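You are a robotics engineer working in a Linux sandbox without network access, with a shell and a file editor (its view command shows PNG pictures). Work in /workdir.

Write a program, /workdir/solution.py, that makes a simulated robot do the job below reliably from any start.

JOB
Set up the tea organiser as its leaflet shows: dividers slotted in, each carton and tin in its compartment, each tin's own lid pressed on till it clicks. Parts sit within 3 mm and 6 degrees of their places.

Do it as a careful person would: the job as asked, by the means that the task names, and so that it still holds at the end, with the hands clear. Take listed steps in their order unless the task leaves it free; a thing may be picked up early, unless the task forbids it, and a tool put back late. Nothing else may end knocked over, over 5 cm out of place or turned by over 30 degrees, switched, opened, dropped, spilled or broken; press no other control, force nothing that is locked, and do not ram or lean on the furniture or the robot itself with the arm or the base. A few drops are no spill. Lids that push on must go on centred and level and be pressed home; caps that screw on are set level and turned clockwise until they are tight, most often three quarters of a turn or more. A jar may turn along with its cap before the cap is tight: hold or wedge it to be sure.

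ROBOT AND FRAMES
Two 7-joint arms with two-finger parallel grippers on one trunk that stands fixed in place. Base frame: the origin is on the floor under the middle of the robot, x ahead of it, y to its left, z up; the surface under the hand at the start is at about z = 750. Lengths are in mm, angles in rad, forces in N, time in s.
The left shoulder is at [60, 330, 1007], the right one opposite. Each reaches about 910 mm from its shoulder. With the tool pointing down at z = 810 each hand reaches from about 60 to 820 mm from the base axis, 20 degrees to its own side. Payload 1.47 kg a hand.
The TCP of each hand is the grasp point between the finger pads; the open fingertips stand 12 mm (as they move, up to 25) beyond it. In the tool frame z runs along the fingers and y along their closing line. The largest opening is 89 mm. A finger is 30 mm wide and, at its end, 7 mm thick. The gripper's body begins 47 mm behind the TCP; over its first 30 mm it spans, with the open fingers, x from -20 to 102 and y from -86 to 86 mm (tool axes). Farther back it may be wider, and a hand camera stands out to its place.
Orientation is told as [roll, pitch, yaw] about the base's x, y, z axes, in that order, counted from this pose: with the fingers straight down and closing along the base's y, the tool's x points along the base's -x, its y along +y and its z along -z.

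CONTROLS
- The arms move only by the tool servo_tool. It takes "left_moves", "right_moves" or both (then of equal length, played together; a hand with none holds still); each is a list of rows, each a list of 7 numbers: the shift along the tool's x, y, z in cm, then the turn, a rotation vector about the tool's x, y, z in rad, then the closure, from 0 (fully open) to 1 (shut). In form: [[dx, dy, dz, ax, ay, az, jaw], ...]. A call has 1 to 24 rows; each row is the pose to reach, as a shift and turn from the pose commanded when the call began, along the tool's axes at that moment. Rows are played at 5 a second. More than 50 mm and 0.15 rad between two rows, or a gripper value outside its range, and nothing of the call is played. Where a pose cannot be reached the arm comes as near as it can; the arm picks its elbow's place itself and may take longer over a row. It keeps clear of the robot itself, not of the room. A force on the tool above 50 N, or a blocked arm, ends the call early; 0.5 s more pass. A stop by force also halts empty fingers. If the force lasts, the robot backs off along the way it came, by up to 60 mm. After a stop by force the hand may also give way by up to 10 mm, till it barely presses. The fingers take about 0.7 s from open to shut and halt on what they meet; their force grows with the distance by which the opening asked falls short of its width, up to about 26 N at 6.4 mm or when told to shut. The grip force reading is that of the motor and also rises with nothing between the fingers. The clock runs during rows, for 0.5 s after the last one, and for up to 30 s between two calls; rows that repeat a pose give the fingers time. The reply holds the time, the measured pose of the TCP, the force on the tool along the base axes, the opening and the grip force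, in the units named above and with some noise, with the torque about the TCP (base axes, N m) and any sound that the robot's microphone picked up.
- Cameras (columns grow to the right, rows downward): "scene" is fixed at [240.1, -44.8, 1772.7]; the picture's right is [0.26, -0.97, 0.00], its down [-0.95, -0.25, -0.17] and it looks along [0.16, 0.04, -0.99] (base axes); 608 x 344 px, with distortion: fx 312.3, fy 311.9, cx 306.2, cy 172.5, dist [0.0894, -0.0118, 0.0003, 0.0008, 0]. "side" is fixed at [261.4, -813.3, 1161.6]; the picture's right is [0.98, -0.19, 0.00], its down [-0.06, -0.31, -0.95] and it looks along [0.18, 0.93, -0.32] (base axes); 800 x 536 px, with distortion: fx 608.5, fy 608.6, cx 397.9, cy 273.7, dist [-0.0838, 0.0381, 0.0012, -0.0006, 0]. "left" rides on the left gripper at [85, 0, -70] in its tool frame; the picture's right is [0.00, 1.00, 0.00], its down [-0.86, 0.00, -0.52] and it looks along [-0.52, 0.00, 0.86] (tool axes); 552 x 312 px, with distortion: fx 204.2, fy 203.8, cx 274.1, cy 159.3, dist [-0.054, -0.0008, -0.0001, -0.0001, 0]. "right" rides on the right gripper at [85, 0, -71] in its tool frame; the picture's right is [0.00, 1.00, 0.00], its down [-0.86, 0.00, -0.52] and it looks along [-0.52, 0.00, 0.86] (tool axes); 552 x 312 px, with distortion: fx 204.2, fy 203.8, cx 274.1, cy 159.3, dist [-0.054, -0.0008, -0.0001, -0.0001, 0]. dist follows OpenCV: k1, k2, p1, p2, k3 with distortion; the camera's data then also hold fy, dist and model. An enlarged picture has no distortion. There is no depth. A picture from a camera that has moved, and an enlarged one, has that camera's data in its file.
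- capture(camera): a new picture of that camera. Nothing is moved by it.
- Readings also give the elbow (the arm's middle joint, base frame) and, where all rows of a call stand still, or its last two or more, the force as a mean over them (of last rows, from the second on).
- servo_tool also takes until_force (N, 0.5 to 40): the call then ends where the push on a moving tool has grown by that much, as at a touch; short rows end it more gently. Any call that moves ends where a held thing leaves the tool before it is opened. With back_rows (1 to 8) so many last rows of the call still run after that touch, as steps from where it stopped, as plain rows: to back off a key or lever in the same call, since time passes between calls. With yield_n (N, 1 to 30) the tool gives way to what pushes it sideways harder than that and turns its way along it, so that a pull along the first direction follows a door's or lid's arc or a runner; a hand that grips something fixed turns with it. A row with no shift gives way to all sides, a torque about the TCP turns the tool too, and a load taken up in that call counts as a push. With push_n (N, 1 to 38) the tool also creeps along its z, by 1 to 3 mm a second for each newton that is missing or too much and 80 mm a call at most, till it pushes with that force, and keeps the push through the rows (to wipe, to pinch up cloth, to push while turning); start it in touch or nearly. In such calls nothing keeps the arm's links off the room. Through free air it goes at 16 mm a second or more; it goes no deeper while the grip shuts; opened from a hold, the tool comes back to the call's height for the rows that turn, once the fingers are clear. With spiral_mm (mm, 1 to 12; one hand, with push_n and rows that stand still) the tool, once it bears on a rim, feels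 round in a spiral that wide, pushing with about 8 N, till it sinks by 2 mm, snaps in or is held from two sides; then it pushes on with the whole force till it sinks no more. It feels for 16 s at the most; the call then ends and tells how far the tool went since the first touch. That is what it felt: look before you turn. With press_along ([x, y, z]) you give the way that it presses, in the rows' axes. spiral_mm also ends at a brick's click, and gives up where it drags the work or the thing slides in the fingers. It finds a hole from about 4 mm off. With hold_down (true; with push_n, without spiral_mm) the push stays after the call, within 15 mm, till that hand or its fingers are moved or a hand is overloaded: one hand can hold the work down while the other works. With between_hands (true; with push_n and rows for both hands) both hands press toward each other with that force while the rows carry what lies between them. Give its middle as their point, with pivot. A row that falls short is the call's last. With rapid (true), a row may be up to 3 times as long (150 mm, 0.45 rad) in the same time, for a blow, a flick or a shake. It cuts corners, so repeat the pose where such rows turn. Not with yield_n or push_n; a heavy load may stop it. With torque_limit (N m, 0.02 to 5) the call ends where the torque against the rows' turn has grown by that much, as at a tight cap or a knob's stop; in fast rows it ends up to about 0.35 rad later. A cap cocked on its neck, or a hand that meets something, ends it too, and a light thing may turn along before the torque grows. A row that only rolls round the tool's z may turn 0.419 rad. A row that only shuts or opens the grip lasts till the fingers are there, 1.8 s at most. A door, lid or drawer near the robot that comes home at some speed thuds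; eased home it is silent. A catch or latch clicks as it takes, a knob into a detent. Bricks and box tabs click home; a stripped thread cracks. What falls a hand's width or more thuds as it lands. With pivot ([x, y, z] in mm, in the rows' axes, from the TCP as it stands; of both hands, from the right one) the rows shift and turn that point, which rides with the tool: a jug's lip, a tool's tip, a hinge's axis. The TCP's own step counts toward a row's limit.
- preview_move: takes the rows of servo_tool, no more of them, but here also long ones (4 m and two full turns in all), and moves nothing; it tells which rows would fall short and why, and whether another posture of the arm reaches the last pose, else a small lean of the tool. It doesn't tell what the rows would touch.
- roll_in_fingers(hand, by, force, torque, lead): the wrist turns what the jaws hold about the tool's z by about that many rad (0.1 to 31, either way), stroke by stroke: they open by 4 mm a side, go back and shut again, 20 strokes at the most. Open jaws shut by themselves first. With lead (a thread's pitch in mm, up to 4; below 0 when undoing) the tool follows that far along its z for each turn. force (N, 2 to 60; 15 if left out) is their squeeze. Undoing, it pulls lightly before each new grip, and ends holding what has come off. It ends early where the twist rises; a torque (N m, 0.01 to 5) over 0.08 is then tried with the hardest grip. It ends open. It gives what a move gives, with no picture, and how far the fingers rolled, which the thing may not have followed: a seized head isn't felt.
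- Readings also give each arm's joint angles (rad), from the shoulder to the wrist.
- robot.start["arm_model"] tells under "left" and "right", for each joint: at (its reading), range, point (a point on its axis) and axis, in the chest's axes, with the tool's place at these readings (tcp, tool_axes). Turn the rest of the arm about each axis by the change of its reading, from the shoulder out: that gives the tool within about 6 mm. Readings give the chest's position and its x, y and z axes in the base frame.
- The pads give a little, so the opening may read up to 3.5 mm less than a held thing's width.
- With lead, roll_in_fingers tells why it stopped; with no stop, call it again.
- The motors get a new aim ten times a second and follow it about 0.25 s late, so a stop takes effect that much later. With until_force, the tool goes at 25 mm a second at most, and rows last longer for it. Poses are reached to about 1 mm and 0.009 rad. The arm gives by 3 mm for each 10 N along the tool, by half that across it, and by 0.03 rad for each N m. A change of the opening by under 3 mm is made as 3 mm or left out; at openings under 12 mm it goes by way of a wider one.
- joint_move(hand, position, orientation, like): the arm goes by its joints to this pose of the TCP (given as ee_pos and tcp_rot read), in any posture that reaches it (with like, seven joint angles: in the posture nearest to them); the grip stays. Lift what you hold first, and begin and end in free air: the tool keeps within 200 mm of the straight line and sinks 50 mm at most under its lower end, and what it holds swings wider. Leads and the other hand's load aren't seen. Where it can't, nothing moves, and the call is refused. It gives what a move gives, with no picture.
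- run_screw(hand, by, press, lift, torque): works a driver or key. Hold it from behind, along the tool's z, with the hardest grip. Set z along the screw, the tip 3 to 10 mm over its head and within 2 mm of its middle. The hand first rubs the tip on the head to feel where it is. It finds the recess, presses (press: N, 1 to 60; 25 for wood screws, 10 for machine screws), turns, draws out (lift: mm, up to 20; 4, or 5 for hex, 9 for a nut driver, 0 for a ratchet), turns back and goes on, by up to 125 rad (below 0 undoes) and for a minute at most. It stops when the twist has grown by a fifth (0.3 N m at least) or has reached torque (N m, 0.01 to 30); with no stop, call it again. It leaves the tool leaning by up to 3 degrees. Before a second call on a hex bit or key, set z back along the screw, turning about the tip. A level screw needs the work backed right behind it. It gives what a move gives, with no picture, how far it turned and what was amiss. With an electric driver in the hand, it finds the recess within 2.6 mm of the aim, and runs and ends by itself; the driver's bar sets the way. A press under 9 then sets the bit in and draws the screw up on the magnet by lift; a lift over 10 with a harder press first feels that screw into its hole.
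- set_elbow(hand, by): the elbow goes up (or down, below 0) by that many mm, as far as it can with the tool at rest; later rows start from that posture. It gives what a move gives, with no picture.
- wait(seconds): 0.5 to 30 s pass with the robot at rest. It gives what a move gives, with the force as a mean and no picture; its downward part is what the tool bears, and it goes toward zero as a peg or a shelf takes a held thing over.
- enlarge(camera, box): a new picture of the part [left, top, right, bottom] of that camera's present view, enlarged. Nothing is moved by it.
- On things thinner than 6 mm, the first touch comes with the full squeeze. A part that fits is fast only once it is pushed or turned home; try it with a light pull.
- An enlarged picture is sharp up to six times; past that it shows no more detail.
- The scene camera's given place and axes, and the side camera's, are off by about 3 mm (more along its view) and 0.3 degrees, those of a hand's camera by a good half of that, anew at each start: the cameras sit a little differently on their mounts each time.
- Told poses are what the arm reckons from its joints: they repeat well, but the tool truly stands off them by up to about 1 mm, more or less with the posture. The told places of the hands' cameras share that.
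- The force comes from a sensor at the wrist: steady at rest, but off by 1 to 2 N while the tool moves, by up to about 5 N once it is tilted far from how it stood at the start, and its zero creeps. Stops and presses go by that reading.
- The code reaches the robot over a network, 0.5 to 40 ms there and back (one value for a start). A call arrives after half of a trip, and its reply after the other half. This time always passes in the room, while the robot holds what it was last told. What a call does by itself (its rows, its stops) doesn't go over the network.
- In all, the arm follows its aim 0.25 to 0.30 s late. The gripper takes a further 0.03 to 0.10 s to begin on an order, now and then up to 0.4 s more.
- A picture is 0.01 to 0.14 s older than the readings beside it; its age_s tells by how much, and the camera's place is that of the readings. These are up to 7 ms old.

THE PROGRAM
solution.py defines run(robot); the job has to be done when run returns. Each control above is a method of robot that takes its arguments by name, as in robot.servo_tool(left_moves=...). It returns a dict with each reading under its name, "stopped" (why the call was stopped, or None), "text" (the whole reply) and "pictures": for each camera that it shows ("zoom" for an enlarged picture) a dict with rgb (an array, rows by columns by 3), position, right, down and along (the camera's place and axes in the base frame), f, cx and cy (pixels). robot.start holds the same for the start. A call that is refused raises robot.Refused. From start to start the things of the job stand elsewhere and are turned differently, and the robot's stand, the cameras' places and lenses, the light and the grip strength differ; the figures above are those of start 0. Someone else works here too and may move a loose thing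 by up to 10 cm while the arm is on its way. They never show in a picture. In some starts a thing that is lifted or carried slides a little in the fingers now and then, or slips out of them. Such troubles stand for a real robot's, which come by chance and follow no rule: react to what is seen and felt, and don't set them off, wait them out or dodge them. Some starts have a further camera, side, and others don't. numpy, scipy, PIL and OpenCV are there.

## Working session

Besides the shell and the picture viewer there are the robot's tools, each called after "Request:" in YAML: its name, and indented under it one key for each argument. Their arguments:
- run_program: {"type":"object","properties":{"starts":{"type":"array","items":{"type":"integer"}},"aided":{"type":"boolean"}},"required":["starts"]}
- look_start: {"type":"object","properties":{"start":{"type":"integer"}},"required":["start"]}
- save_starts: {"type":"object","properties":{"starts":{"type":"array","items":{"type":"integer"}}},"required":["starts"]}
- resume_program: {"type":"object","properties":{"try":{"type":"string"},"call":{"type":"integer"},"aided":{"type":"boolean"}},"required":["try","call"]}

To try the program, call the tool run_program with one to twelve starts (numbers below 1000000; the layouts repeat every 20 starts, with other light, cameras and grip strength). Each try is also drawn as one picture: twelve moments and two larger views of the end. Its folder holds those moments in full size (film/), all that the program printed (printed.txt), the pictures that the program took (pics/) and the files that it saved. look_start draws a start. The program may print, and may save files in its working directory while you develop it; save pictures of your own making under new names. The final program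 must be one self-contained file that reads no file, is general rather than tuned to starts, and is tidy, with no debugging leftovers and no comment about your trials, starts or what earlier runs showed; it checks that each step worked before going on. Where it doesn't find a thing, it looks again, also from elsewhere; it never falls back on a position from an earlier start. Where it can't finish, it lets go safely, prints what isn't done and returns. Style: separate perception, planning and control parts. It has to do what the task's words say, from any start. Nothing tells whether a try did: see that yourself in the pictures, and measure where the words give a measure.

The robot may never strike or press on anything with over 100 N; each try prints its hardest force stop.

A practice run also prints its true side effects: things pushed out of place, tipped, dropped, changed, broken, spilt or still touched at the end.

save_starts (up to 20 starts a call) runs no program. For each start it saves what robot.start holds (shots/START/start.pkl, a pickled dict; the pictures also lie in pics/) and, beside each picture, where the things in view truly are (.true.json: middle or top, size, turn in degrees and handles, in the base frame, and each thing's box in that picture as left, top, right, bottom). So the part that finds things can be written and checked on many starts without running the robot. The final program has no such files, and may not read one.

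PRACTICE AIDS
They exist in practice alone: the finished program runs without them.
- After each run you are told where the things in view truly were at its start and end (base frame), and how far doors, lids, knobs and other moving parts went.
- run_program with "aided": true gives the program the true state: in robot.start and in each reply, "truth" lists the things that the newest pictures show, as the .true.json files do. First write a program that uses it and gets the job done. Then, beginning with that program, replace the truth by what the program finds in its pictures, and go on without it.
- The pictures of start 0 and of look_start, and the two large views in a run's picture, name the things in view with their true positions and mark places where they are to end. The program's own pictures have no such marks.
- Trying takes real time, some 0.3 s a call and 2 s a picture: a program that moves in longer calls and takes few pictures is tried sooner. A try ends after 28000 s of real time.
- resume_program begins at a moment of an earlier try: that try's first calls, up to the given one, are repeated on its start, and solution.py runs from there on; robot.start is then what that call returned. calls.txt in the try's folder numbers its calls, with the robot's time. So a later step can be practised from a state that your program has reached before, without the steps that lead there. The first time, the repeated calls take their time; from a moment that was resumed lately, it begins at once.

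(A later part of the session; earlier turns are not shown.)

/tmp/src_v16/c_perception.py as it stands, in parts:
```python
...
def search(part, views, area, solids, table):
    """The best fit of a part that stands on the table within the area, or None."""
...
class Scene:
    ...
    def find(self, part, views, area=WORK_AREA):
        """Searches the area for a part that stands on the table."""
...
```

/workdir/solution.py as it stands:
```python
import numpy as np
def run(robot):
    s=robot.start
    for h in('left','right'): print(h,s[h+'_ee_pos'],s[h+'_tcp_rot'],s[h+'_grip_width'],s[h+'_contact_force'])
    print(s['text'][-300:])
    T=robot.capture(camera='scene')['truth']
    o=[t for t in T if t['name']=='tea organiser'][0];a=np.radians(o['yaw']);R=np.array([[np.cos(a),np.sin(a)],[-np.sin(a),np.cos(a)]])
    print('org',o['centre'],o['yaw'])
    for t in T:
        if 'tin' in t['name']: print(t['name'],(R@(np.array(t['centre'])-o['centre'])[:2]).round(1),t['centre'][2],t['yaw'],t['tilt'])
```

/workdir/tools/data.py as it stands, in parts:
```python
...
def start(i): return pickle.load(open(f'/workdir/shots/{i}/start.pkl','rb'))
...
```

```bash
cd /workdir && sed -n 395,506p runs/065_start131/calls.txt | awk '{printf "%s %s %s | ", $1,$2,$4} END {print ""}' | fold -w 200; ls runs/065_start131/pics | tail -60 | tr '\n' ' '; grep -n "press_lid\|snap" runs/066_start131/trace.txt | cut -c1-260
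```

```text
395 642.8 servo_tool | 396 644.1 servo_tool | 397 644.1 enlarge | 398 644.3 enlarge | 399 645.4 servo_tool | 400 648.6 joint_move | 401 648.6 enlarge | 402 651.6 joint_move | 403 651.6 enlarge | 404 6
54.8 joint_move | 405 654.8 enlarge | 406 660.2 joint_move | 407 660.2 enlarge | 408 661.6 servo_tool | 409 668.4 servo_tool | 410 668.4 enlarge | 411 670.2 servo_tool | 412 671.5 servo_tool | 413 673
.8 joint_move | 414 673.8 enlarge | 415 676.9 joint_move | 416 676.9 enlarge | 417 679.9 joint_move | 418 680.0 enlarge | 419 692.8 joint_move | 420 692.8 enlarge | 421 694.2 servo_tool | 422 701.0 se
rvo_tool | 423 701.0 enlarge | 424 702.5 servo_tool | 425 704.2 servo_tool | 426 709.5 servo_tool | 427 710.4 servo_tool | 428 710.5 enlarge | 429 710.5 enlarge | 430 710.7 enlarge | 431 711.9 servo_t
ool | 432 712.0 enlarge | 433 717.4 servo_tool | 434 718.9 servo_tool | 435 721.0 servo_tool | 436 722.1 servo_tool | 437 723.1 servo_tool | 438 724.4 servo_tool | 439 725.3 servo_tool | 440 727.0 ser
vo_tool | 441 730.0 servo_tool | 442 731.4 servo_tool | 443 732.9 servo_tool | 444 732.9 enlarge | 445 733.1 enlarge | 446 737.9 joint_move | 447 737.9 enlarge | 448 739.2 servo_tool | 449 745.8 servo
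_tool | 450 745.8 enlarge | 451 747.0 servo_tool | 452 748.3 servo_tool | 453 749.4 servo_tool | 454 755.1 servo_tool | 455 756.8 servo_tool | 456 756.8 enlarge | 457 756.9 enlarge | 458 757.0 enlarge
 | 459 758.3 servo_tool | 460 758.3 enlarge | 461 759.5 servo_tool | 462 759.6 enlarge | 463 765.0 servo_tool | 464 766.7 servo_tool | 465 768.8 servo_tool | 466 770.0 servo_tool | 467 770.9 servo_too
l | 468 772.2 servo_tool | 469 773.3 servo_tool | 470 775.0 servo_tool | 471 778.2 servo_tool | 472 779.5 servo_tool | 473 781.0 servo_tool | 474 781.0 enlarge | 475 781.3 enlarge | 476 784.7 joint_mo
ve | 477 791.0 joint_move | 478 791.0 enlarge | 479 792.4 servo_tool | 480 799.2 servo_tool | 481 799.2 enlarge | 482 800.6 servo_tool | 483 801.7 servo_tool | 484 807.0 servo_tool | 485 809.5 servo_t
ool | 486 809.5 enlarge | 487 809.6 enlarge | 488 809.7 enlarge | 489 810.9 servo_tool | 490 810.9 enlarge | 491 812.1 servo_tool | 492 812.1 enlarge | 493 817.6 servo_tool | 494 819.1 servo_tool | 49
5 821.2 servo_tool | 496 822.3 servo_tool | 497 823.2 servo_tool | 498 824.5 servo_tool | 499 825.5 servo_tool | 500 827.2 servo_tool | 501 830.1 servo_tool | 502 831.6 servo_tool | 503 833.1 servo_to
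ol | 504 833.1 enlarge | 505 833.3 enlarge | 506 834.4 servo_tool | 
492_zoom.json 492_zoom.png 494_zoom.json 494_zoom.png 497_zoom.json 497_zoom.png 504_zoom.json 504_zoom.png 505_zoom.json 505_zoom.png 506_zoom.json 506_zoom.png 508_zoom.json 508_zoom.png 510_zoom.json 510_zoom.png 522_zoom.json 522_zoom.png 523_zoom.json 523_zoom.png 526_zoom.json 526_zoom.png 530_zoom.json 530_zoom.png 535_zoom.json 535_zoom.png 536_zoom.json 536_zoom.png 537_zoom.json 537_zoom.png 539_zoom.json 539_zoom.png 541_zoom.json 541_zoom.png 553_zoom.json 553_zoom.png 554_zoom.json 554_zoom.png 557_zoom.json 557_zoom.png 559_zoom.json 559_zoom.png 562_zoom.json 562_zoom.png 564_zoom.json 564_zoom.png 565_zoom.json 565_zoom.png 568_zoom.json 568_zoom.png 578_zoom.json 578_zoom.png 579_zoom.json 579_zoom.png 582_zoom.json 582_zoom.png 584_zoom.json 584_zoom.png 586_zoom.json 586_zoom.png 664:419 t702    s r 14 {'until_force': 26} [533.3, 48.5, 848.9] [-0.009, 0.009, -3.121] w 0.0 F [-0.3, -0.4, 2.5] [0.01, 0.01, -0.01] q [0.6 0.6 0.1 0.7]  stopped in row 13 (right hand): the force on the tool changed by as much as was asked; the commanded pose
666:419 t702 press_lid right green lidNone -> None
711:447 t748    s r 14 {'until_force': 26} [530.9, 113.3, 848.7] [0.017, -0.004, -0.633] w 0.0 F [-0.8, -0.8, 1.9] [0.01, -0.05, 0.0] q [ 0.5  0.8  0.4 -1.6]  stopped in row 14 (right hand): the force on the tool changed by as much as was asked; the commanded 
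713:447 t748 press_lid right red lidNone -> None
757:475 t796    s l 14 {'until_force': 26} [532.3, -14.4, 848.8] [0.011, 0.004, -2.339] w 0.0 F [-0.3, 0.4, 2.3] [0.06, 0.01, 0.01] q [0.5 0.5 0.2 1.5]  stopped in row 13 (left hand): the force on the tool changed by as much as was asked; the commanded pose no
759:475 t796 press_lid left blue lidNone -> None
```

```bash
cd /workdir && sed -i "s/print(s\['text'\]\[-300:\])/print(s['text'][:900])/" solution.py
```

```text
(no output)
```

Request:
resume_program:
  try: "065_start131"
  call: 471
  aided: true

```text
start 131: the program ran to its end; ended at 778 s after 1 calls; force stops 0; side effects: tea lid red is still touched; picture: runs/068_start131/film.png
truly, at the start (base frame, mm): tea organiser middle [565.0, 52.0, 771.0], turned -89.0 degrees; long divider middle [438.0, 60.0, 772.0], turned -92.0 degrees; short divider middle [368.0, 63.0, 772.0], turned -92.0 degrees; short divider middle [403.0, 61.0, 772.0], turned -92.0 degrees; red tea tin middle [461.0, -110.0, 783.0], turned -94.0 degrees; green tea tin middle [371.0, -134.0, 783.0], turned -111.0 degrees; blue tea tin middle [558.0, -128.0, 783.0], turned -139.0 degrees; sugar carton middle [471.0, 214.0, 794.0], turned -31.0 degrees; stirrer carton middle [578.0, 225.0, 806.0], turned -144.0 degrees; sweetener carton middle [374.0, 254.0, 784.0], turned 9.0 degrees; red tin lid middle [718.0, -1.0, 755.0], turned -59.0 degrees; green tin lid middle [682.0, -128.0, 755.0], turned -74.0 degrees; blue tin lid middle [709.0, 242.0, 755.0], turned 28.0 degrees; large paper cup middle [393.0, 390.0, 796.0], turned -43.0 degrees; divider stand middle [403.0, 61.0, 757.0], turned -92.0 degrees; medium paper cup middle [553.0, 365.0,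 789.0], turned -70.0 degrees
truly, at the end (base frame, mm): tea organiser middle [565.0, 51.0, 771.0], turned -89.0 degrees; long divider middle [566.0, 51.0, 774.0], turned -89.0 degrees; short divider middle [566.0, 19.0, 774.0], turned 1.0 degrees; short divider middle [565.0, 83.0, 774.0], turned 1.0 degrees; red tea tin middle [533.0, 116.0, 789.0], turned -92.0 degrees; green tea tin middle [535.0, 50.0, 789.0], turned -88.0 degrees; blue tea tin middle [534.0, -15.0, 789.0], turned -89.0 degrees; sugar carton middle [597.0, 116.0, 800.0], turned 1.0 degrees; stirrer carton middle [597.0, 51.0, 812.0], turned -178.0 degrees; sweetener carton middle [598.0, -13.0, 790.0], turned 1.0 degrees; red tin lid middle [533.0, 116.0, 821.0], turned 40.0 degrees; green tin lid middle [535.0, 50.0, 819.0], turned -61.0 degrees; blue tin lid middle [709.0, 242.0, 755.0], turned 28.0 degrees; divider stand middle [403.0, 61.0, 757.0], turned -92.0 degrees; medium paper cup middle [553.0, 365.0, 789.0], turned -70.0 degrees; large paper cup middle [393.0, 390.0, 796.0], turned -43.0 degrees
truly, parts that move: pizza box right front ear turns from 90 (shut) to 0 (open) degrees: -0 at the start, -0 to -0 on the way, -0 at the end
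left [340.4, 469.4, 1060.2] [-0.001, -0.002, 0.019] 88.8 [0.2, -0.2, 0.1]
right [532.4, 113.3, 850.1] [0.014, -0.005, -0.637] 0.0 [-0.4, -1.0, 2.1]
clock: 778.2
left_ee_pos: [340.4, 469.4, 1060.2]
left_tcp_rot: [-0.001, -0.002, 0.019]
left_contact_force: [0.2, -0.2, 0.1]
left_moment: [0.03, 0.01, 0.01]
left_grip_width: 88.8
left_grip_force: 0.1
left_joint angles: [-0.606, -0.571, 0.106, 2.29, 0.061, 1.421, 2.635]
left_elbow: [-31.0, 260.0, 1282.0]
right_ee_pos: [532.4, 113.3, 850.1]
right_tcp_rot: [0.014, -0.005, -0.637]
right_contact_force: [-0.4, -1.0, 2.1]
right_moment: [-0.03, -0.04, 0.0]
right_grip_width: 0.0
right_grip_force: 22.3
right_joint angles: [0.492, 0.749, 0.375, 1.358, -0.291, 1.075, -1.593]
right_elbow: [257.9, -201.9, 1189.0]
right joints allow a turn about the tool's z of: [5.061, -1.571]
chest position: [-0.1, 0.0, 1007.0]
chest axes: [[1.0, 0.0, 0.0001], [0.0, 1.0, 0.0001], [-0.0001, -0.0001, 1.0]]
heard: snap
stopped in row 13 (right hand): the force on the tool changed by as much as was asked; the commanded po
org [565.0, 51.0, 771.0] -89.0
red tea tin [-65.5 -30.9] 789.0 -92.0 0
green tea tin [  0.5 -30. ] 789.0 -88.0 0
blue tea tin [ 65.4 -32.1] 789.0 -89.0 0
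red tin lid [-65.5 -30.9] 821.0 40.0 0
green tin lid [  0.5 -30. ] 819.0 -61.0 0
blue tin lid [-188.5  147.3] 755.0 28.0 0
```

```bash
cd /workdir && cat > solution.py <<'E'
import numpy as np
def show(robot,r,tag):
    t=r['text'];i=t.find('heard')
    T=robot.capture(camera='scene')['truth']
    l=[x for x in T if x['name']=='red tin lid'][0];n=[x for x in T if x['name']=='red tea tin'][0]
    print(tag,r['right_ee_pos'],r['right_contact_force'],r['right_grip_width'],t[i:i+20].split('\n')[0] if i>=0 else '',(r.get('stopped') or '')[:50],'lid',l['centre'],l['tilt'],'tin',n['centre'],n['tilt'])
def run(robot):
    show(robot,robot.start,'start')
    r=robot.servo_tool(right_moves=[[0,0,0,0,0,0,1]]*3,push_n=10);show(robot,r,'push10')
    r=robot.servo_tool(right_moves=[[0,0,0,0,0,0,1]]*8,push_n=25);show(robot,r,'push25')
    r=robot.servo_tool(right_moves=[[0,0,0,0,0,0,1]]*12,push_n=38);show(robot,r,'push38')
    r=robot.servo_tool(right_moves=[[0,0,-3,0,0,0,1]]*3);show(robot,r,'up')
    print([x for x in robot.capture(camera='scene')['truth'] if x['name']=='red tin lid'])
E
```

```text
(no output)
```

Request:
resume_program:
  try: "065_start131"
  call: 471
  aided: true

```text
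start 131: the program ran to its end; ended at 786 s after 10 calls; force stops 0; side effects: tea lid red is still touched; picture: runs/069_start131/film.png
truly, at the start (base frame, mm): tea organiser middle [565.0, 52.0, 771.0], turned -89.0 degrees; long divider middle [438.0, 60.0, 772.0], turned -92.0 degrees; short divider middle [368.0, 63.0, 772.0], turned -92.0 degrees; short divider middle [403.0, 61.0, 772.0], turned -92.0 degrees; red tea tin middle [461.0, -110.0, 783.0], turned -94.0 degrees; green tea tin middle [371.0, -134.0, 783.0], turned -111.0 degrees; blue tea tin middle [558.0, -128.0, 783.0], turned -139.0 degrees; sugar carton middle [471.0, 214.0, 794.0], turned -31.0 degrees; stirrer carton middle [578.0, 225.0, 806.0], turned -144.0 degrees; sweetener carton middle [374.0, 254.0, 784.0], turned 9.0 degrees; red tin lid middle [718.0, -1.0, 755.0], turned -59.0 degrees; green tin lid middle [682.0, -128.0, 755.0], turned -74.0 degrees; blue tin lid middle [709.0, 242.0, 755.0], turned 28.0 degrees; large paper cup middle [393.0, 390.0, 796.0], turned -43.0 degrees; divider stand middle [403.0, 61.0, 757.0], turned -92.0 degrees; medium paper cup middle [553.0, 365.0, 789.0], turned -70.0 degrees
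truly, at the end (base frame, mm): tea organiser middle [566.0, 52.0, 771.0], turned -89.0 degrees; long divider middle [566.0, 52.0, 774.0], turned -89.0 degrees; short divider middle [567.0, 19.0, 774.0], turned 1.0 degrees; short divider middle [566.0, 84.0, 774.0], turned 1.0 degrees; red tea tin middle [532.0, 116.0, 789.0], turned -92.0 degrees; green tea tin middle [535.0, 51.0, 789.0], turned -88.0 degrees; blue tea tin middle [534.0, -14.0, 789.0], turned -89.0 degrees; sugar carton middle [597.0, 117.0, 800.0], turned 1.0 degrees; stirrer carton middle [598.0, 52.0, 812.0], turned -179.0 degrees; sweetener carton middle [599.0, -13.0, 790.0], turned 1.0 degrees; red tin lid middle [532.0, 116.0, 821.0], turned 40.0 degrees; green tin lid middle [535.0, 51.0, 819.0], turned -61.0 degrees; blue tin lid middle [709.0, 242.0, 755.0], turned 28.0 degrees; divider stand middle [403.0, 61.0, 757.0], turned -92.0 degrees; medium paper cup middle [553.0, 365.0, 789.0], turned -70.0 degrees; large paper cup middle [393.0, 390.0, 796.0], turned -43.0 degrees
start [532.4, 113.3, 850.1] [-0.4, -1.0, 2.1] 0.0 heard: snap stopped in row 13 (right hand): the force on the t lid [533.0, 116.0, 821.0] 0 tin [533.0, 116.0, 789.0] 0
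push10 [532.8, 113.8, 849.8] [-1.7, -2.8, 9.9] 0.0   lid [533.0, 116.0, 820.0] 0 tin [533.0, 116.0, 789.0] 0
push25 [534.6, 116.3, 849.3] [-4.2, -5.1, 24.4] 0.0   lid [535.0, 119.0, 820.0] 0 tin [535.0, 119.0, 789.0] 0
push38 [536.3, 117.9, 849.3] [-5.9, -7.8, 37.3] 0.0   lid [537.0, 120.0, 820.0] 0 tin [537.0, 120.0, 789.0] 0
up [531.7, 113.3, 850.0] [-0.5, -1.3, 2.3] 0.0   lid [532.0, 116.0, 821.0] 0 tin [532.0, 116.0, 789.0] 0
[{'name': 'red tin lid', 'centre': [532.0, 116.0, 821.0], 'size': [55.0, 55.0, 10.0], 'yaw': 40.0, 'tilt': 0, 'foot_top_z': [815.0, 826.0]}]
```

```bash
cd /workdir && cat > solution.py <<'E'
import numpy as np
def show(robot,r,tag):
    t=r['text'];i=t.find('heard')
    T=robot.capture(camera='scene').get('truth')
    l=[x for x in T if x['name']=='red tin lid'];n=[x for x in T if x['name']=='red tea tin']
    print(tag,r['right_ee_pos'],r['right_tcp_rot'],r['right_contact_force'],r['right_grip_width'],t[i:i+20].split('\n')[0] if i>=0 else '',(r.get('stopped') or '')[:50],'lid',[(x['centre'],x['tilt'],x['foot_top_z']) for x in l],'tin',[(x['centre'],x['tilt']) for x in n])
def run(robot):
    show(robot,robot.start,'start')
    print(robot.start['text'][-400:])
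E
```

```text
(no output)
```

Request:
resume_program:
  try: "065_start131"
  call: 465
  aided: true

```text
start 131: the program ran to its end; ended at 769 s after 1 calls; force stops 0; side effects: tea lid red is still touched; picture: runs/070_start131/film.png
truly, at the start (base frame, mm): tea organiser middle [565.0, 52.0, 771.0], turned -89.0 degrees; long divider middle [438.0, 60.0, 772.0], turned -92.0 degrees; short divider middle [368.0, 63.0, 772.0], turned -92.0 degrees; short divider middle [403.0, 61.0, 772.0], turned -92.0 degrees; red tea tin middle [461.0, -110.0, 783.0], turned -94.0 degrees; green tea tin middle [371.0, -134.0, 783.0], turned -111.0 degrees; blue tea tin middle [558.0, -128.0, 783.0], turned -139.0 degrees; sugar carton middle [471.0, 214.0, 794.0], turned -31.0 degrees; stirrer carton middle [578.0, 225.0, 806.0], turned -144.0 degrees; sweetener carton middle [374.0, 254.0, 784.0], turned 9.0 degrees; red tin lid middle [718.0, -1.0, 755.0], turned -59.0 degrees; green tin lid middle [682.0, -128.0, 755.0], turned -74.0 degrees; blue tin lid middle [709.0, 242.0, 755.0], turned 28.0 degrees; large paper cup middle [393.0, 390.0, 796.0], turned -43.0 degrees; divider stand middle [403.0, 61.0, 757.0], turned -92.0 degrees; medium paper cup middle [553.0, 365.0, 789.0], turned -70.0 degrees
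truly, at the end (base frame, mm): tea organiser middle [565.0, 51.0, 771.0], turned -89.0 degrees; long divider middle [566.0, 51.0, 774.0], turned -89.0 degrees; short divider middle [566.0, 19.0, 774.0], turned 1.0 degrees; short divider middle [565.0, 83.0, 774.0], turned 1.0 degrees; red tea tin middle [533.0, 115.0, 789.0], turned -92.0 degrees; green tea tin middle [535.0, 50.0, 789.0], turned -88.0 degrees; blue tea tin middle [534.0, -15.0, 789.0], turned -89.0 degrees; sugar carton middle [597.0, 116.0, 800.0], turned 1.0 degrees; stirrer carton middle [597.0, 51.0, 812.0], turned -178.0 degrees; sweetener carton middle [598.0, -13.0, 790.0], turned 1.0 degrees; red tin lid middle [533.0, 115.0, 821.0], turned 40.0 degrees; green tin lid middle [535.0, 50.0, 819.0], turned -61.0 degrees; blue tin lid middle [709.0, 242.0, 755.0], turned 28.0 degrees; divider stand middle [403.0, 61.0, 757.0], turned -92.0 degrees; medium paper cup middle [553.0, 365.0, 789.0], turned -70.0 degrees; small paper cup middle [660.0, 340.0, 780.0], turned 98.0 degrees
truly, parts that move: pizza box right front ear turns from 90 (shut) to 0 (open) degrees: -0 at the start, -0 to -0 on the way, -0 at the end
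start [530.4, 116.7, 843.2] [-0.005, 0.218, -0.634] [-0.4, 0.0, -0.7] 54.8   lid [([533.0, 115.0, 821.0], 0, [816.0, 826.0])] tin [([533.0, 115.0, 789.0], 0)]
 -0.634]
right_contact_force: [-0.4, 0.0, -0.7]
right_moment: [0.03, -0.06, -0.01]
right_grip_width: 54.8
right_grip_force: 28.0
right_joint angles: [0.398, 0.841, 0.456, 1.251, -0.133, 1.161, -1.73]
right_elbow: [280.9, -211.9, 1167.0]
right joints allow a turn about the tool's z of: [5.236, -1.571]
chest position: [0.0, 0.1, 1007.0]
chest axes: [[1.0, 0.0, 0.0], [0.0, 1.0, 0.0], [0.0, 0.0, 1.0]]
```

Request:
resume_program:
  try: "065_start131"
  call: 470
  aided: true

```text
start 131: the program ran to its end; ended at 775 s after 1 calls; force stops 0; side effects: none; picture: runs/071_start131/film.png
truly, at the start (base frame, mm): tea organiser middle [565.0, 52.0, 771.0], turned -89.0 degrees; long divider middle [438.0, 60.0, 772.0], turned -92.0 degrees; short divider middle [368.0, 63.0, 772.0], turned -92.0 degrees; short divider middle [403.0, 61.0, 772.0], turned -92.0 degrees; red tea tin middle [461.0, -110.0, 783.0], turned -94.0 degrees; green tea tin middle [371.0, -134.0, 783.0], turned -111.0 degrees; blue tea tin middle [558.0, -128.0, 783.0], turned -139.0 degrees; sugar carton middle [471.0, 214.0, 794.0], turned -31.0 degrees; stirrer carton middle [578.0, 225.0, 806.0], turned -144.0 degrees; sweetener carton middle [374.0, 254.0, 784.0], turned 9.0 degrees; red tin lid middle [718.0, -1.0, 755.0], turned -59.0 degrees; green tin lid middle [682.0, -128.0, 755.0], turned -74.0 degrees; blue tin lid middle [709.0, 242.0, 755.0], turned 28.0 degrees; large paper cup middle [393.0, 390.0, 796.0], turned -43.0 degrees; divider stand middle [403.0, 61.0, 757.0], turned -92.0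 degrees; medium paper cup middle [553.0, 365.0, 789.0], turned -70.0 degrees
truly, at the end (base frame, mm): tea organiser middle [565.0, 51.0, 771.0], turned -89.0 degrees; long divider middle [566.0, 51.0, 774.0], turned -89.0 degrees; short divider middle [566.0, 19.0, 774.0], turned 1.0 degrees; short divider middle [565.0, 83.0, 774.0], turned 1.0 degrees; red tea tin middle [533.0, 115.0, 789.0], turned -92.0 degrees; green tea tin middle [535.0, 50.0, 789.0], turned -88.0 degrees; blue tea tin middle [534.0, -15.0, 789.0], turned -89.0 degrees; sugar carton middle [597.0, 116.0, 800.0], turned 1.0 degrees; stirrer carton middle [597.0, 51.0, 812.0], turned -178.0 degrees; sweetener carton middle [598.0, -13.0, 790.0], turned 1.0 degrees; red tin lid middle [533.0, 115.0, 821.0], turned 40.0 degrees; green tin lid middle [535.0, 50.0, 819.0], turned -61.0 degrees; blue tin lid middle [709.0, 242.0, 755.0], turned 28.0 degrees; divider stand middle [403.0, 61.0, 757.0], turned -92.0 degrees; medium paper cup middle [553.0, 365.0, 789.0], turned -70.0 degrees; large paper cup middle [393.0, 390.0, 796.0], turned -43.0 degrees
start [533.0, 114.7, 852.4] [-0.002, 0.0, -0.635] [-0.5, -0.1, -0.8] 0.0   lid [([533.0, 115.0, 821.0], 0, [815.0, 826.0])] tin [([533.0, 115.0, 789.0], 0)]
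.0, -0.635]
right_contact_force: [-0.5, -0.1, -0.8]
right_moment: [0.01, -0.09, 0.0]
right_grip_width: 0.0
right_grip_force: 23.0
right_joint angles: [0.501, 0.764, 0.374, 1.319, -0.286, 1.112, -1.6]
right_elbow: [259.9, -198.9, 1185.0]
right joints allow a turn about the tool's z of: [5.061, -1.571]
chest position: [0.0, 0.1, 1007.0]
chest axes: [[1.0, 0.0, 0.0], [0.0, 1.0, 0.0], [0.0, 0.0, 1.0]]
```

```bash
cd /workdir && cat > solution.py <<'E'
import numpy as np
def show(robot,r,tag):
    t=r['text'];i=t.find('heard')
    T=robot.capture(camera='scene').get('truth')
    l=[x for x in T if x['name']=='red tin lid'];n=[x for x in T if x['name']=='red tea tin']
    print(tag,r['right_ee_pos'],r['right_contact_force'],t[i:i+20].split('\n')[0] if i>=0 else '',(r.get('stopped') or '')[:20],'lid',[(x['centre'],x['tilt'],x['foot_top_z']) for x in l],'tin',[(x['centre'],x['tilt']) for x in n])
def run(robot):
    show(robot,robot.start,'start')
    for f in (1.5,3,5,7,9,12,15,18,22,26):
        r=robot.servo_tool(right_moves=[[0,0,0,0,0,0,1]]*8,push_n=f);show(robot,r,'push%s'%f)
E
```

```text
(no output)
```

Request:
resume_program:
  try: "065_start131"
  call: 470
  aided: true

```text
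start 131: the program ran to its end; ended at 796 s after 21 calls; force stops 0; side effects: tea lid red is still touched; picture: runs/072_start131/film.png
truly, at the start (base frame, mm): tea organiser middle [565.0, 52.0, 771.0], turned -89.0 degrees; long divider middle [438.0, 60.0, 772.0], turned -92.0 degrees; short divider middle [368.0, 63.0, 772.0], turned -92.0 degrees; short divider middle [403.0, 61.0, 772.0], turned -92.0 degrees; red tea tin middle [461.0, -110.0, 783.0], turned -94.0 degrees; green tea tin middle [371.0, -134.0, 783.0], turned -111.0 degrees; blue tea tin middle [558.0, -128.0, 783.0], turned -139.0 degrees; sugar carton middle [471.0, 214.0, 794.0], turned -31.0 degrees; stirrer carton middle [578.0, 225.0, 806.0], turned -144.0 degrees; sweetener carton middle [374.0, 254.0, 784.0], turned 9.0 degrees; red tin lid middle [718.0, -1.0, 755.0], turned -59.0 degrees; green tin lid middle [682.0, -128.0, 755.0], turned -74.0 degrees; blue tin lid middle [709.0, 242.0, 755.0], turned 28.0 degrees; large paper cup middle [393.0, 390.0, 796.0], turned -43.0 degrees; divider stand middle [403.0, 61.0, 757.0], turned -92.0 degrees; medium paper cup middle [553.0, 365.0, 789.0], turned -70.0 degrees
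truly, at the end (base frame, mm): tea organiser middle [566.0, 51.0, 771.0], turned -89.0 degrees; long divider middle [566.0, 51.0, 774.0], turned -89.0 degrees; short divider middle [567.0, 19.0, 774.0], turned 1.0 degrees; short divider middle [566.0, 84.0, 774.0], turned 1.0 degrees; red tea tin middle [536.0, 119.0, 789.0], turned -92.0 degrees; green tea tin middle [535.0, 50.0, 789.0], turned -88.0 degrees; blue tea tin middle [534.0, -14.0, 789.0], turned -89.0 degrees; sugar carton middle [597.0, 117.0, 800.0], turned 1.0 degrees; stirrer carton middle [598.0, 51.0, 812.0], turned -179.0 degrees; sweetener carton middle [599.0, -13.0, 790.0], turned 1.0 degrees; red tin lid middle [536.0, 119.0, 819.0], turned 40.0 degrees; green tin lid middle [535.0, 50.0, 819.0], turned -61.0 degrees; blue tin lid middle [709.0, 242.0, 755.0], turned 28.0 degrees; divider stand middle [403.0, 61.0, 757.0], turned -92.0 degrees; medium paper cup middle [553.0, 365.0, 789.0], turned -70.0 degrees; small paper cup middle [660.0, 340.0, 780.0], turned 98.0 degrees
start [533.0, 114.7, 852.4] [-0.5, -0.1, -0.8]   lid [([533.0, 115.0, 821.0], 0, [815.0, 826.0])] tin [([533.0, 115.0, 789.0], 0)]
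push1.5 [533.1, 114.7, 849.8] [-0.1, 0.2, 1.3]   lid [([533.0, 115.0, 820.0], 0, [815.0, 826.0])] tin [([533.0, 116.0, 789.0], 0)]
push3 [533.3, 114.9, 849.7] [-0.5, -0.4, 3.3]   lid [([533.0, 115.0, 820.0], 0, [815.0, 826.0])] tin [([533.0, 116.0, 789.0], 0)]
push5 [533.3, 114.8, 849.7] [0.2, 0.4, 4.1]   lid [([533.0, 115.0, 820.0], 0, [815.0, 826.0])] tin [([533.0, 116.0, 789.0], 0)]
push7 [533.6, 115.1, 849.5] [-1.1, -0.8, 7.8]   lid [([533.0, 116.0, 820.0], 0, [815.0, 826.0])] tin [([533.0, 116.0, 789.0], 0)]
push9 [533.7, 115.4, 849.6] [-1.3, -1.0, 9.1]   lid [([533.0, 116.0, 820.0], 0, [815.0, 826.0])] tin [([533.0, 116.0, 789.0], 0)]
push12 [534.2, 116.4, 849.4] [-2.0, -1.7, 11.8]   lid [([534.0, 117.0, 820.0], 0, [815.0, 826.0])] tin [([534.0, 116.0, 789.0], 0)]
push15 [534.4, 116.7, 849.3] [-1.9, -1.4, 15.0]   lid [([534.0, 117.0, 820.0], 0, [815.0, 826.0])] tin [([534.0, 117.0, 789.0], 0)]
push18 [535.2, 117.2, 849.3] [-2.4, -2.2, 17.5]   lid [([535.0, 118.0, 820.0], 0, [815.0, 826.0])] tin [([535.0, 117.0, 789.0], 0)]
push22 [535.5, 117.6, 848.3] [-2.9, -2.4, 21.1] heard: snap  lid [([535.0, 118.0, 819.0], 0, [814.0, 825.0])] tin [([535.0, 118.0, 789.0], 0)]
push26 [536.0, 118.2, 848.1] [-2.8, -3.3, 25.8]   lid [([536.0, 119.0, 819.0], 0, [814.0, 825.0])] tin [([536.0, 119.0, 789.0], 0)]
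```

```bash
cd /workdir && sed -n 640,668p runs/066_start131/trace.txt | cut -c1-230; sed -n 700,714p runs/066_start131/trace.txt | cut -c1-230;  sed -n 746,760p runs/066_start131/trace.txt | cut -c1-230
```

```text
403 t674    s r 2  [731.5, -164.8, 776.1] [0.002, 0.119, 2.571] w 54.8 F [-0.1, -0.6, -0.8] [0.07, -0.05, 0.01] q [ 0.3  0.9 -0.1  0.8]   
403 t674 take right green lidNone -> None
404 t680    s r 24  [605.4, -25.4, 913.8] [0.002, 0.113, 2.941] w 54.4 F [0.1, -0.2, -0.8] [0.02, -0.02, 0.0] q [ 0.6  0.5 -0.   0.8]   
405 t682    s r 9  [537.8, 49.5, 913.6] [-0.001, 0.12, -3.123] w 54.4 F [-0.2, -0.3, -1.0] [0.04, -0.07, 0.0] q [0.7 0.4 0.1 0.7]   
406 t0 locate_held -> fit(532.7 49.2 888.1|-111.5 t0.1) s0.96 n115
406 t0    LOAD green lid change [ 0.6 -0.1  0.4 -0.   0.   0. ] err [ 0.7 -0.8  0.6] tilt 0 0.1
407 t0 sight green tin(533.7 48.5 756.0|-89.0 t0.0) -> True
407 t0 bring_over right -> None
408 t0 sight green tin(533.7 48.6 756.0|-89.0 t0.0) -> True
408 t0    misfit [ 0.4   0.66  5.18 -0.94 -1.   -0.49]
409 t683    s r 3  [539.1, 48.9, 909.5] [-0.001, 0.12, -3.124] w 54.4 F [-0.3, -0.4, -0.8] [0.05, -0.08, 0.01] q [0.6 0.5 0.1 0.7]   
410 t0 sight green tin(533.7 48.7 756.0|-89.0 t0.0) -> True
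410 t0    misfit [-0.38 -0.15  0.96 -0.82 -1.   -1.48]
411 t689    s r 24 {'until_force': 4.0} [538.7, 48.4, 861.7] [-0.002, 0.118, -3.124] w 54.4 F [-0.2, 0.0, -0.8] [0.0, -0.06, 0.0] q [0.6 0.5 0.  0.8]   
412 t690    s r 6 {'until_force': 4.0} [539.1, 48.6, 849.9] [-0.002, 0.118, -3.124] w 54.4 F [-0.1, -0.2, -0.6] [0.03, -0.03, 0.0] q [0.7 0.5 0.  0.8]   
413 t692    s r 8 {'until_force': 3.0} [539.1, 48.6, 842.3] [-0.002, 0.12, -3.124] w 54.4 F [0.0, 0.0, -0.9] [0.01, -0.03, 0.01] q [0.7 0.5 0.  0.8]   
413 t692 put right -> 1.79
414 t694    s r 2  [539.1, 48.6, 842.4] [-0.002, 0.12, -3.124] w 59.6 F [-0.1, -0.2, -0.8] [0.02, -0.04, 0.01] q [0.7 0.5 0.  0.8]   
414 t694 move_to_seat right green lid(533.7 48.7 815.0|-111.5 t0.0) -> None
415 t695    s r 2  [538.7, 48.7, 862.7] [-0.002, 0.12, -3.122] w 59.6 F [0.0, -0.1, -0.9] [0.01, -0.04, 0.0] q [0.6 0.5 0.  0.8]   
416 t696    s r 2  [538.6, 48.7, 862.6] [-0.002, 0.12, -3.122] w 0.0 F [-0.1, -0.2, -0.8] [0.03, -0.05, 0.0] q [0.6 0.5 0.  0.8]   
417 t697    s r 2  [533.7, 48.5, 862.8] [-0.002, 0.0, -3.122] w 0.0 F [-0.3, -0.4, -0.7] [0.06, -0.07, 0.0] q [0.6 0.6 0.1 0.7]   
418 t698    s r 6 {'until_force': 3.0} [533.6, 48.4, 852.5] [-0.002, 0.0, -3.122] w 0.0 F [0.0, -0.2, -0.7] [0.03, -0.01, 0.0] q [0.6 0.6 0.1 0.7]   
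418 t698 point_at right green lid(533.7 48.7 815.0|-111.5 t0.0) -> 850.76
419 t702    s r 14 {'until_force': 26} [533.3, 48.5, 848.9] [-0.009, 0.009, -3.121] w 0.0 F [-0.3, -0.4, 2.5] [0.01, 0.01, -0.01] q [0.6 0.6 0.1 0.7]  stopped in row 13 (right hand): the force on the tool changed by as much as was
419 t702 heard_click -> True
419 t702 press_lid right green lidNone -> None
420 t703    s r 4  [533.5, 49.2, 948.4] [0.0, 0.002, -3.121] w 0.0 F [-0.2, -0.4, -0.8] [0.06, -0.04, 0.0] q [0.6 0.5 0.1 0.7]   
421 t704    s r 2  [533.3, 49.2, 948.7] [0.0, 0.002, -3.121] w 88.8 F [0.0, -0.3, -0.7] [0.05, -0.02, 0.0] q [0.6 0.5 0.1 0.7]   
439 t735    s r 24 {'until_force': 4.0} [529.6, 115.4, 860.7] [-0.005, 0.22, -0.639] w 54.4 F [-0.3, -0.5, -0.6] [0.08, -0.04, -0.01] q [ 0.4  0.8  0.5 -1.7]   
440 t736    s r 5 {'until_force': 4.0} [529.7, 115.3, 851.0] [-0.005, 0.22, -0.639] w 54.4 F [-0.2, 0.0, -0.9] [0.02, -0.02, 0.0] q [ 0.4  0.8  0.5 -1.7]   
441 t738    s r 8 {'until_force': 3.0} [529.5, 115.6, 842.9] [-0.005, 0.22, -0.639] w 54.4 F [-0.2, -0.2, -0.7] [0.04, -0.02, -0.01] q [ 0.4  0.8  0.5 -1.7]   
441 t738 put right -> 1.69
442 t739    s r 2  [529.5, 115.6, 842.8] [-0.005, 0.22, -0.639] w 59.2 F [-0.2, -0.2, -0.6] [0.05, -0.03, -0.01] q [ 0.4  0.8  0.5 -1.7]   
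442 t739 move_to_seat right red lid(531.7 114.0 815.0|106.1 t0.0) -> None
443 t740    s r 2  [529.7, 115.0, 863.0] [-0.005, 0.22, -0.639] w 59.2 F [-0.3, 0.1, -1.0] [0.01, -0.03, -0.01] q [ 0.4  0.8  0.5 -1.7]   
444 t741    s r 2  [529.7, 114.9, 862.8] [-0.005, 0.22, -0.639] w 0.0 F [-0.3, 0.0, -1.0] [0.02, -0.03, 0.0] q [ 0.4  0.8  0.5 -1.7]   
445 t742    s r 3  [532.2, 113.8, 863.4] [0.002, 0.0, -0.633] w 0.0 F [-0.1, 0.0, -0.6] [-0.01, -0.03, 0.01] q [ 0.5  0.8  0.4 -1.6]   
446 t744    s r 6 {'until_force': 3.0} [531.9, 113.8, 852.3] [0.002, 0.002, -0.633] w 0.0 F [-0.4, -0.1, -0.8] [0.02, -0.07, 0.0] q [ 0.5  0.8  0.4 -1.6]   
446 t744 point_at right red lid(531.7 114.0 815.0|106.1 t0.0) -> 850.76
447 t748    s r 14 {'until_force': 26} [530.9, 113.3, 848.7] [0.017, -0.004, -0.633] w 0.0 F [-0.8, -0.8, 1.9] [0.01, -0.05, 0.0] q [ 0.5  0.8  0.4 -1.6]  stopped in row 14 (right hand): the force on the tool changed by as much as
447 t748 heard_click -> True
447 t748 press_lid right red lidNone -> None
448 t749    s r 4  [532.0, 114.6, 948.6] [0.0, 0.002, -0.634] w 0.0 F [-0.2, -0.3, -0.7] [0.04, -0.04, 0.0] q [ 0.5  0.7  0.4 -1.6]   
467 t783    s l 24 {'until_force': 4.0} [533.6, -14.7, 860.9] [-0.002, 0.001, -2.339] w 54.4 F [0.0, -0.3, 0.2] [0.05, -0.01, 0.01] q [0.5 0.5 0.2 1.5]   
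468 t785    s l 6 {'until_force': 4.0} [533.6, -14.9, 849.2] [0.0, 0.001, -2.339] w 54.4 F [0.1, -0.3, 0.3] [0.05, 0.0, 0.01] q [0.5 0.5 0.2 1.5]   
469 t787    s l 8 {'until_force': 3.0} [533.5, -14.4, 840.8] [0.0, 0.001, -2.339] w 54.4 F [0.1, -0.3, 0.1] [0.05, 0.0, 0.0] q [0.5 0.5 0.2 1.5]   
469 t787 put left -> 1.44
470 t788    s l 2  [533.5, -14.4, 840.8] [0.0, 0.001, -2.339] w 59.2 F [0.3, -0.3, 0.2] [0.05, 0.03, 0.01] q [0.5 0.5 0.2 1.5]   
470 t788 move_to_seat left blue lid(533.2 -14.8 815.0|-28.9 t0.0) -> None
471 t789    s l 2  [533.5, -14.6, 862.6] [0.0, 0.003, -2.339] w 59.2 F [0.2, -0.4, 0.3] [0.06, 0.03, 0.01] q [0.5 0.5 0.2 1.5]   
472 t790    s l 2  [533.6, -14.7, 862.6] [0.0, 0.003, -2.339] w 0.0 F [0.1, -0.4, 0.0] [0.07, 0.01, 0.0] q [0.5 0.5 0.2 1.5]   
473 t791    s l 2  [533.6, -14.6, 862.6] [0.0, 0.003, -2.339] w 0.0 F [0.1, -0.4, 0.2] [0.06, 0.01, 0.01] q [0.5 0.5 0.2 1.5]   
474 t793    s l 6 {'until_force': 3.0} [533.3, -14.9, 852.0] [0.0, 0.001, -2.339] w 0.0 F [0.0, -0.4, 0.3] [0.07, 0.0, 0.01] q [0.5 0.5 0.2 1.5]   
474 t793 point_at left blue lid(533.2 -14.8 815.0|-28.9 t0.0) -> 850.76
475 t796    s l 14 {'until_force': 26} [532.3, -14.4, 848.8] [0.011, 0.004, -2.339] w 0.0 F [-0.3, 0.4, 2.3] [0.06, 0.01, 0.01] q [0.5 0.5 0.2 1.5]  stopped in row 13 (left hand): the force on the tool changed by as much as was as
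475 t796 heard_click -> True
475 t796 press_lid left blue lidNone -> None
476 t797    s l 4  [533.5, -14.5, 948.5] [0.0, 0.002, -2.339] w 0.0 F [0.0, -0.2, 0.2] [0.03, -0.01, 0.0] q [0.5 0.4 0.2 1.5]   
```

```bash
cd /workdir && cat > tools/x_snap.py <<'E'
import numpy as np
from scipy.spatial.transform import Rotation
H=None
def show(robot,r,tag):
    t=r['text'];i=t.find('heard')
    T=robot.capture(camera='scene').get('truth')
    l=[x for x in T if x['name']==COL+' tin lid'];n=[x for x in T if x['name']==COL+' tea tin']
    print(tag,'t',r['clock'],r[H+'_ee_pos'],r[H+'_contact_force'],t[i:i+20].split('\n')[0] if i>=0 else '',(r.get('stopped') or '')[:18],'lid',[(x['centre'],x['tilt'],x['foot_top_z']) for x in l],'tin',[(x['centre'],x['tilt']) for x in n])
def rows_to(s,shift,speed,lead=0):
    R=Rotation.from_euler('xyz',s[H+'_tcp_rot']).as_matrix()@np.diag([-1.,1,-1])
    n=int(np.linalg.norm(shift)/speed*5)+1
    return [[*map(float,R.T@shift*k/n/10),0,0,0,1] for k in range(1,n+1)]
def outward(s):
    d=np.array(s[H+'_ee_pos'])-[60,330 if H=='left' else -330,0];d[2]=0;return d/np.linalg.norm(d)
def run(robot):
    global H
    s=robot.start;H='left' if s['left_grip_width']<5 else 'right'
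    variant(robot,s)
UP=np.array([0,0,1.])
E
cat > tools/snap.sh <<'E'
#!/bin/bash
# snap.sh COLOUR 'python body of variant(robot,s)'
{ cat /workdir/tools/x_snap.py; echo "COL='$1'"; echo "def variant(robot,s):"; echo "$2" | sed 's/^/    /'; } > /workdir/solution.py
E
chmod +x tools/snap.sh
tools/snap.sh red "show(robot,robot.servo_tool(**{H+'_moves':rows_to(s,-30*(UP+0.3*outward(s)),12)},until_force=26),'A')"
```

```text
(no output)
```

Request:
resume_program:
  try: "065_start131"
  call: 470
  aided: true

```text
start 131: the program ran to its end; ended at 778 s after 2 calls; force stops 0; side effects: tea lid red is still touched; picture: runs/073_start131/film.png
truly, at the start (base frame, mm): tea organiser middle [565.0, 52.0, 771.0], turned -89.0 degrees; long divider middle [438.0, 60.0, 772.0], turned -92.0 degrees; short divider middle [368.0, 63.0, 772.0], turned -92.0 degrees; short divider middle [403.0, 61.0, 772.0], turned -92.0 degrees; red tea tin middle [461.0, -110.0, 783.0], turned -94.0 degrees; green tea tin middle [371.0, -134.0, 783.0], turned -111.0 degrees; blue tea tin middle [558.0, -128.0, 783.0], turned -139.0 degrees; sugar carton middle [471.0, 214.0, 794.0], turned -31.0 degrees; stirrer carton middle [578.0, 225.0, 806.0], turned -144.0 degrees; sweetener carton middle [374.0, 254.0, 784.0], turned 9.0 degrees; red tin lid middle [718.0, -1.0, 755.0], turned -59.0 degrees; green tin lid middle [682.0, -128.0, 755.0], turned -74.0 degrees; blue tin lid middle [709.0, 242.0, 755.0], turned 28.0 degrees; large paper cup middle [393.0, 390.0, 796.0], turned -43.0 degrees; divider stand middle [403.0, 61.0, 757.0], turned -92.0 degrees; medium paper cup middle [553.0, 365.0, 789.0], turned -70.0 degrees
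truly, at the end (base frame, mm): tea organiser middle [565.0, 51.0, 771.0], turned -89.0 degrees; long divider middle [566.0, 51.0, 774.0], turned -89.0 degrees; short divider middle [566.0, 19.0, 774.0], turned 1.0 degrees; short divider middle [565.0, 83.0, 774.0], turned 1.0 degrees; red tea tin middle [533.0, 116.0, 789.0], turned -92.0 degrees; green tea tin middle [535.0, 50.0, 789.0], turned -88.0 degrees; blue tea tin middle [534.0, -15.0, 789.0], turned -89.0 degrees; sugar carton middle [597.0, 116.0, 800.0], turned 1.0 degrees; stirrer carton middle [597.0, 51.0, 812.0], turned -178.0 degrees; sweetener carton middle [598.0, -13.0, 790.0], turned 1.0 degrees; red tin lid middle [533.0, 116.0, 821.0], turned 40.0 degrees; green tin lid middle [535.0, 50.0, 819.0], turned -61.0 degrees; blue tin lid middle [709.0, 242.0, 755.0], turned 28.0 degrees; divider stand middle [403.0, 61.0, 757.0], turned -92.0 degrees; medium paper cup middle [553.0, 365.0, 789.0], turned -70.0 degrees; large paper cup middle [393.0, 390.0, 796.0], turned -43.0 degrees
A t 778.1 [532.4, 113.6, 850.1] [-0.7, -0.8, 1.6] heard: snap stopped in row 13  lid [([533.0, 116.0, 821.0], 0, [815.0, 826.0])] tin [([533.0, 116.0, 789.0], 0)]
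```

```bash
cd /workdir && tools/snap.sh red "show(robot,robot.servo_tool(**{H+'_moves':rows_to(s,-40*(UP+0.3*outward(s)),12)},until_force=34),'B')"
```

```text
(no output)
```

Request:
resume_program:
  try: "065_start131"
  call: 470
  aided: true

```text
start 131: the program ran to its end; ended at 779 s after 2 calls; force stops 0; side effects: tea lid red is still touched; picture: runs/074_start131/film.png
truly, at the start (base frame, mm): tea organiser middle [565.0, 52.0, 771.0], turned -89.0 degrees; long divider middle [438.0, 60.0, 772.0], turned -92.0 degrees; short divider middle [368.0, 63.0, 772.0], turned -92.0 degrees; short divider middle [403.0, 61.0, 772.0], turned -92.0 degrees; red tea tin middle [461.0, -110.0, 783.0], turned -94.0 degrees; green tea tin middle [371.0, -134.0, 783.0], turned -111.0 degrees; blue tea tin middle [558.0, -128.0, 783.0], turned -139.0 degrees; sugar carton middle [471.0, 214.0, 794.0], turned -31.0 degrees; stirrer carton middle [578.0, 225.0, 806.0], turned -144.0 degrees; sweetener carton middle [374.0, 254.0, 784.0], turned 9.0 degrees; red tin lid middle [718.0, -1.0, 755.0], turned -59.0 degrees; green tin lid middle [682.0, -128.0, 755.0], turned -74.0 degrees; blue tin lid middle [709.0, 242.0, 755.0], turned 28.0 degrees; large paper cup middle [393.0, 390.0, 796.0], turned -43.0 degrees; divider stand middle [403.0, 61.0, 757.0], turned -92.0 degrees; medium paper cup middle [553.0, 365.0, 789.0], turned -70.0 degrees
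truly, at the end (base frame, mm): tea organiser middle [565.0, 51.0, 771.0], turned -89.0 degrees; long divider middle [566.0, 51.0, 774.0], turned -89.0 degrees; short divider middle [566.0, 19.0, 774.0], turned 1.0 degrees; short divider middle [565.0, 83.0, 774.0], turned 1.0 degrees; red tea tin middle [534.0, 116.0, 789.0], turned -92.0 degrees; green tea tin middle [535.0, 50.0, 789.0], turned -88.0 degrees; blue tea tin middle [534.0, -15.0, 789.0], turned -89.0 degrees; sugar carton middle [597.0, 116.0, 800.0], turned 1.0 degrees; stirrer carton middle [597.0, 51.0, 812.0], turned -179.0 degrees; sweetener carton middle [598.0, -13.0, 790.0], turned 1.0 degrees; red tin lid middle [534.0, 116.0, 819.0], turned 40.0 degrees; green tin lid middle [535.0, 50.0, 819.0], turned -61.0 degrees; blue tin lid middle [709.0, 242.0, 755.0], turned 28.0 degrees; divider stand middle [403.0, 61.0, 757.0], turned -92.0 degrees; medium paper cup middle [553.0, 365.0, 789.0], turned -70.0 degrees; large paper cup middle [393.0, 390.0, 796.0], turned -43.0 degrees
B t 778.9 [532.5, 114.3, 848.9] [-0.3, -0.8, 1.8] heard: snap stopped in row 17  lid [([534.0, 116.0, 819.0], 0, [814.0, 825.0])] tin [([534.0, 116.0, 789.0], 0)]
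```

```bash
cd /workdir && for f in 26 33 40; do echo -n "$f: "; cat runs/*/trace.txt | grep -c "until_force': $f}"; done; grep -l "until_force': 33}" runs/*/trace.txt | head -20; grep -h "until_force': 26}" runs/*/trace.txt | python3 -c "
import sys,re,collections
z=collections.Counter()
for l in sys.stdin:
    m=re.search(r'\} \[([^\]]*)\]',l);z[round(float(m.group(1).split(',')[2])*2)/2]+=1
print(sorted(z.items()))"; cat tools/x_press.py tools/x_press2.py
```

```text
26: 253
33: 0
40: 0
[(846.5, 1), (847.5, 1), (848.0, 6), (848.5, 80), (849.0, 132), (849.5, 19), (850.0, 12), (850.5, 1), (851.0, 1)]
np.set_printoptions(precision=2,suppress=True,linewidth=200)
import sys
def run(robot):
    h=Hand.__new__(Hand);h.robot,h.name=robot,'right';h.read(robot.start);h.aim=h.pose;h.opening=0;h.load=None;h.heard=''
    def show(t): print(t,h.pose.p,h.reply['right_tcp_rot'],h.force,h.moment,h.reply['stopped'] and h.reply['stopped'][:30],'SNAP' if 'snap' in h.reply['text'] else '',h.reply['clock'])
    show('start')
    p0=h.pose
    def rel():
        h.follow([h.aim.shifted(UP*25)]*2);h.aim=h.pose;show('up');h.move(p0.shifted(UP*8));h.lower(p0.p[2]-8,8,3);show('touch')
    d=np.array([0.73,0.69,0])*-0.3-UP
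    for rep in range(4):
        h.follow([h.aim.shifted(d*25)],12,until_force=26);show('slant')
        print([(t['name'],t['centre']) for t in h.reply.get('truth',[]) if 'green' in t['name']])
        rel()
        r=robot.capture(camera='right');print([(t['name'],t['centre']) for t in r.get('truth',[]) if 'green' in t['name']])
    h.follow([h.aim.shifted(UP*40)]*2)
np.set_printoptions(precision=2,suppress=True,linewidth=200)
def run(robot):
    name='left' if robot.start['left_grip_width']<5 else 'right'
    robot.start.setdefault('pictures',{})
    if name not in robot.start['pictures']: robot.start['pictures'][name]=robot.capture(camera=name)['pictures'][name]
    h=Hand(robot,name);h.opening=0
    def show(t):
        T=robot.capture(camera=name)['truth']
        print(t,h.pose.p,h.wrench[:3],'SNAP' if h.clicked else '',[(t['centre'],t['foot_top_z']) for t in T if 'red tin lid' in t['name']]);h.clicked=False
    show('start')
    outward = turn(UP * h.arm.bearing(h.aim.p))[:, 0]
    for k in range(14):
        h.follow([h.aim.shifted(-1.5*(UP+0.3*outward))]*3);c=h.clicked;show(k)
        if h.wrench[2]>28 or c: break
    h.rise(HIGH);show('up')
```

```bash
cd /workdir && grep "until_force': 26}" runs/*/trace.txt | python3 -c "
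import sys,re,collections
for l in sys.stdin:
    m=re.search(r'\} \[([^\]]*)\]',l);z=float(m.group(1).split(',')[2])
    if z>=849.7:
        d=l.split('/')[1];print(d,z,re.search(r'row \d+',l).group(0),[x.strip()[:60] for x in open('runs/'+d+'/printed.txt') if 'lid' in x and 'OFF' in x])
"; tools/snap.sh red "show(robot,robot.servo_tool(**{H+'_moves':rows_to(s,-40*(UP+0.3*outward(s)),12)},until_force=29),'C')"
```

```text
027_start5 849.9 row 8 []
028_start26 849.9 row 12 []
030_start28 849.8 row 6 []
032_start38 850.8 row 10 []
032_start38 850.5 row 10 []
033_start39 849.9 row 11 []
038_start50 849.9 row 10 []
038_start50 850.1 row 11 []
039_start61 850.0 row 12 ['OFF red tin lid [193.5 -99.9 -64. ] 180', 'OFF blue tin lid [-147.1  175.1  -64. ] 2.6292837595389014e-']
039_start61 850.1 row 13 ['OFF red tin lid [193.5 -99.9 -64. ] 180', 'OFF blue tin lid [-147.1  175.1  -64. ] 2.6292837595389014e-']
040_start61 850.0 row 12 []
040_start61 850.0 row 13 []
043_start70 849.7 row 12 []
046_start81 850.1 row 12 ['OFF blue tin lid [ 0.6 -0.4  2. ] 2.9819503740512025e-15']
046_start82 850.1 row 13 ['OFF red tin lid [-0.1  1.5  2. ] 2.8102913122353564e-15']
```

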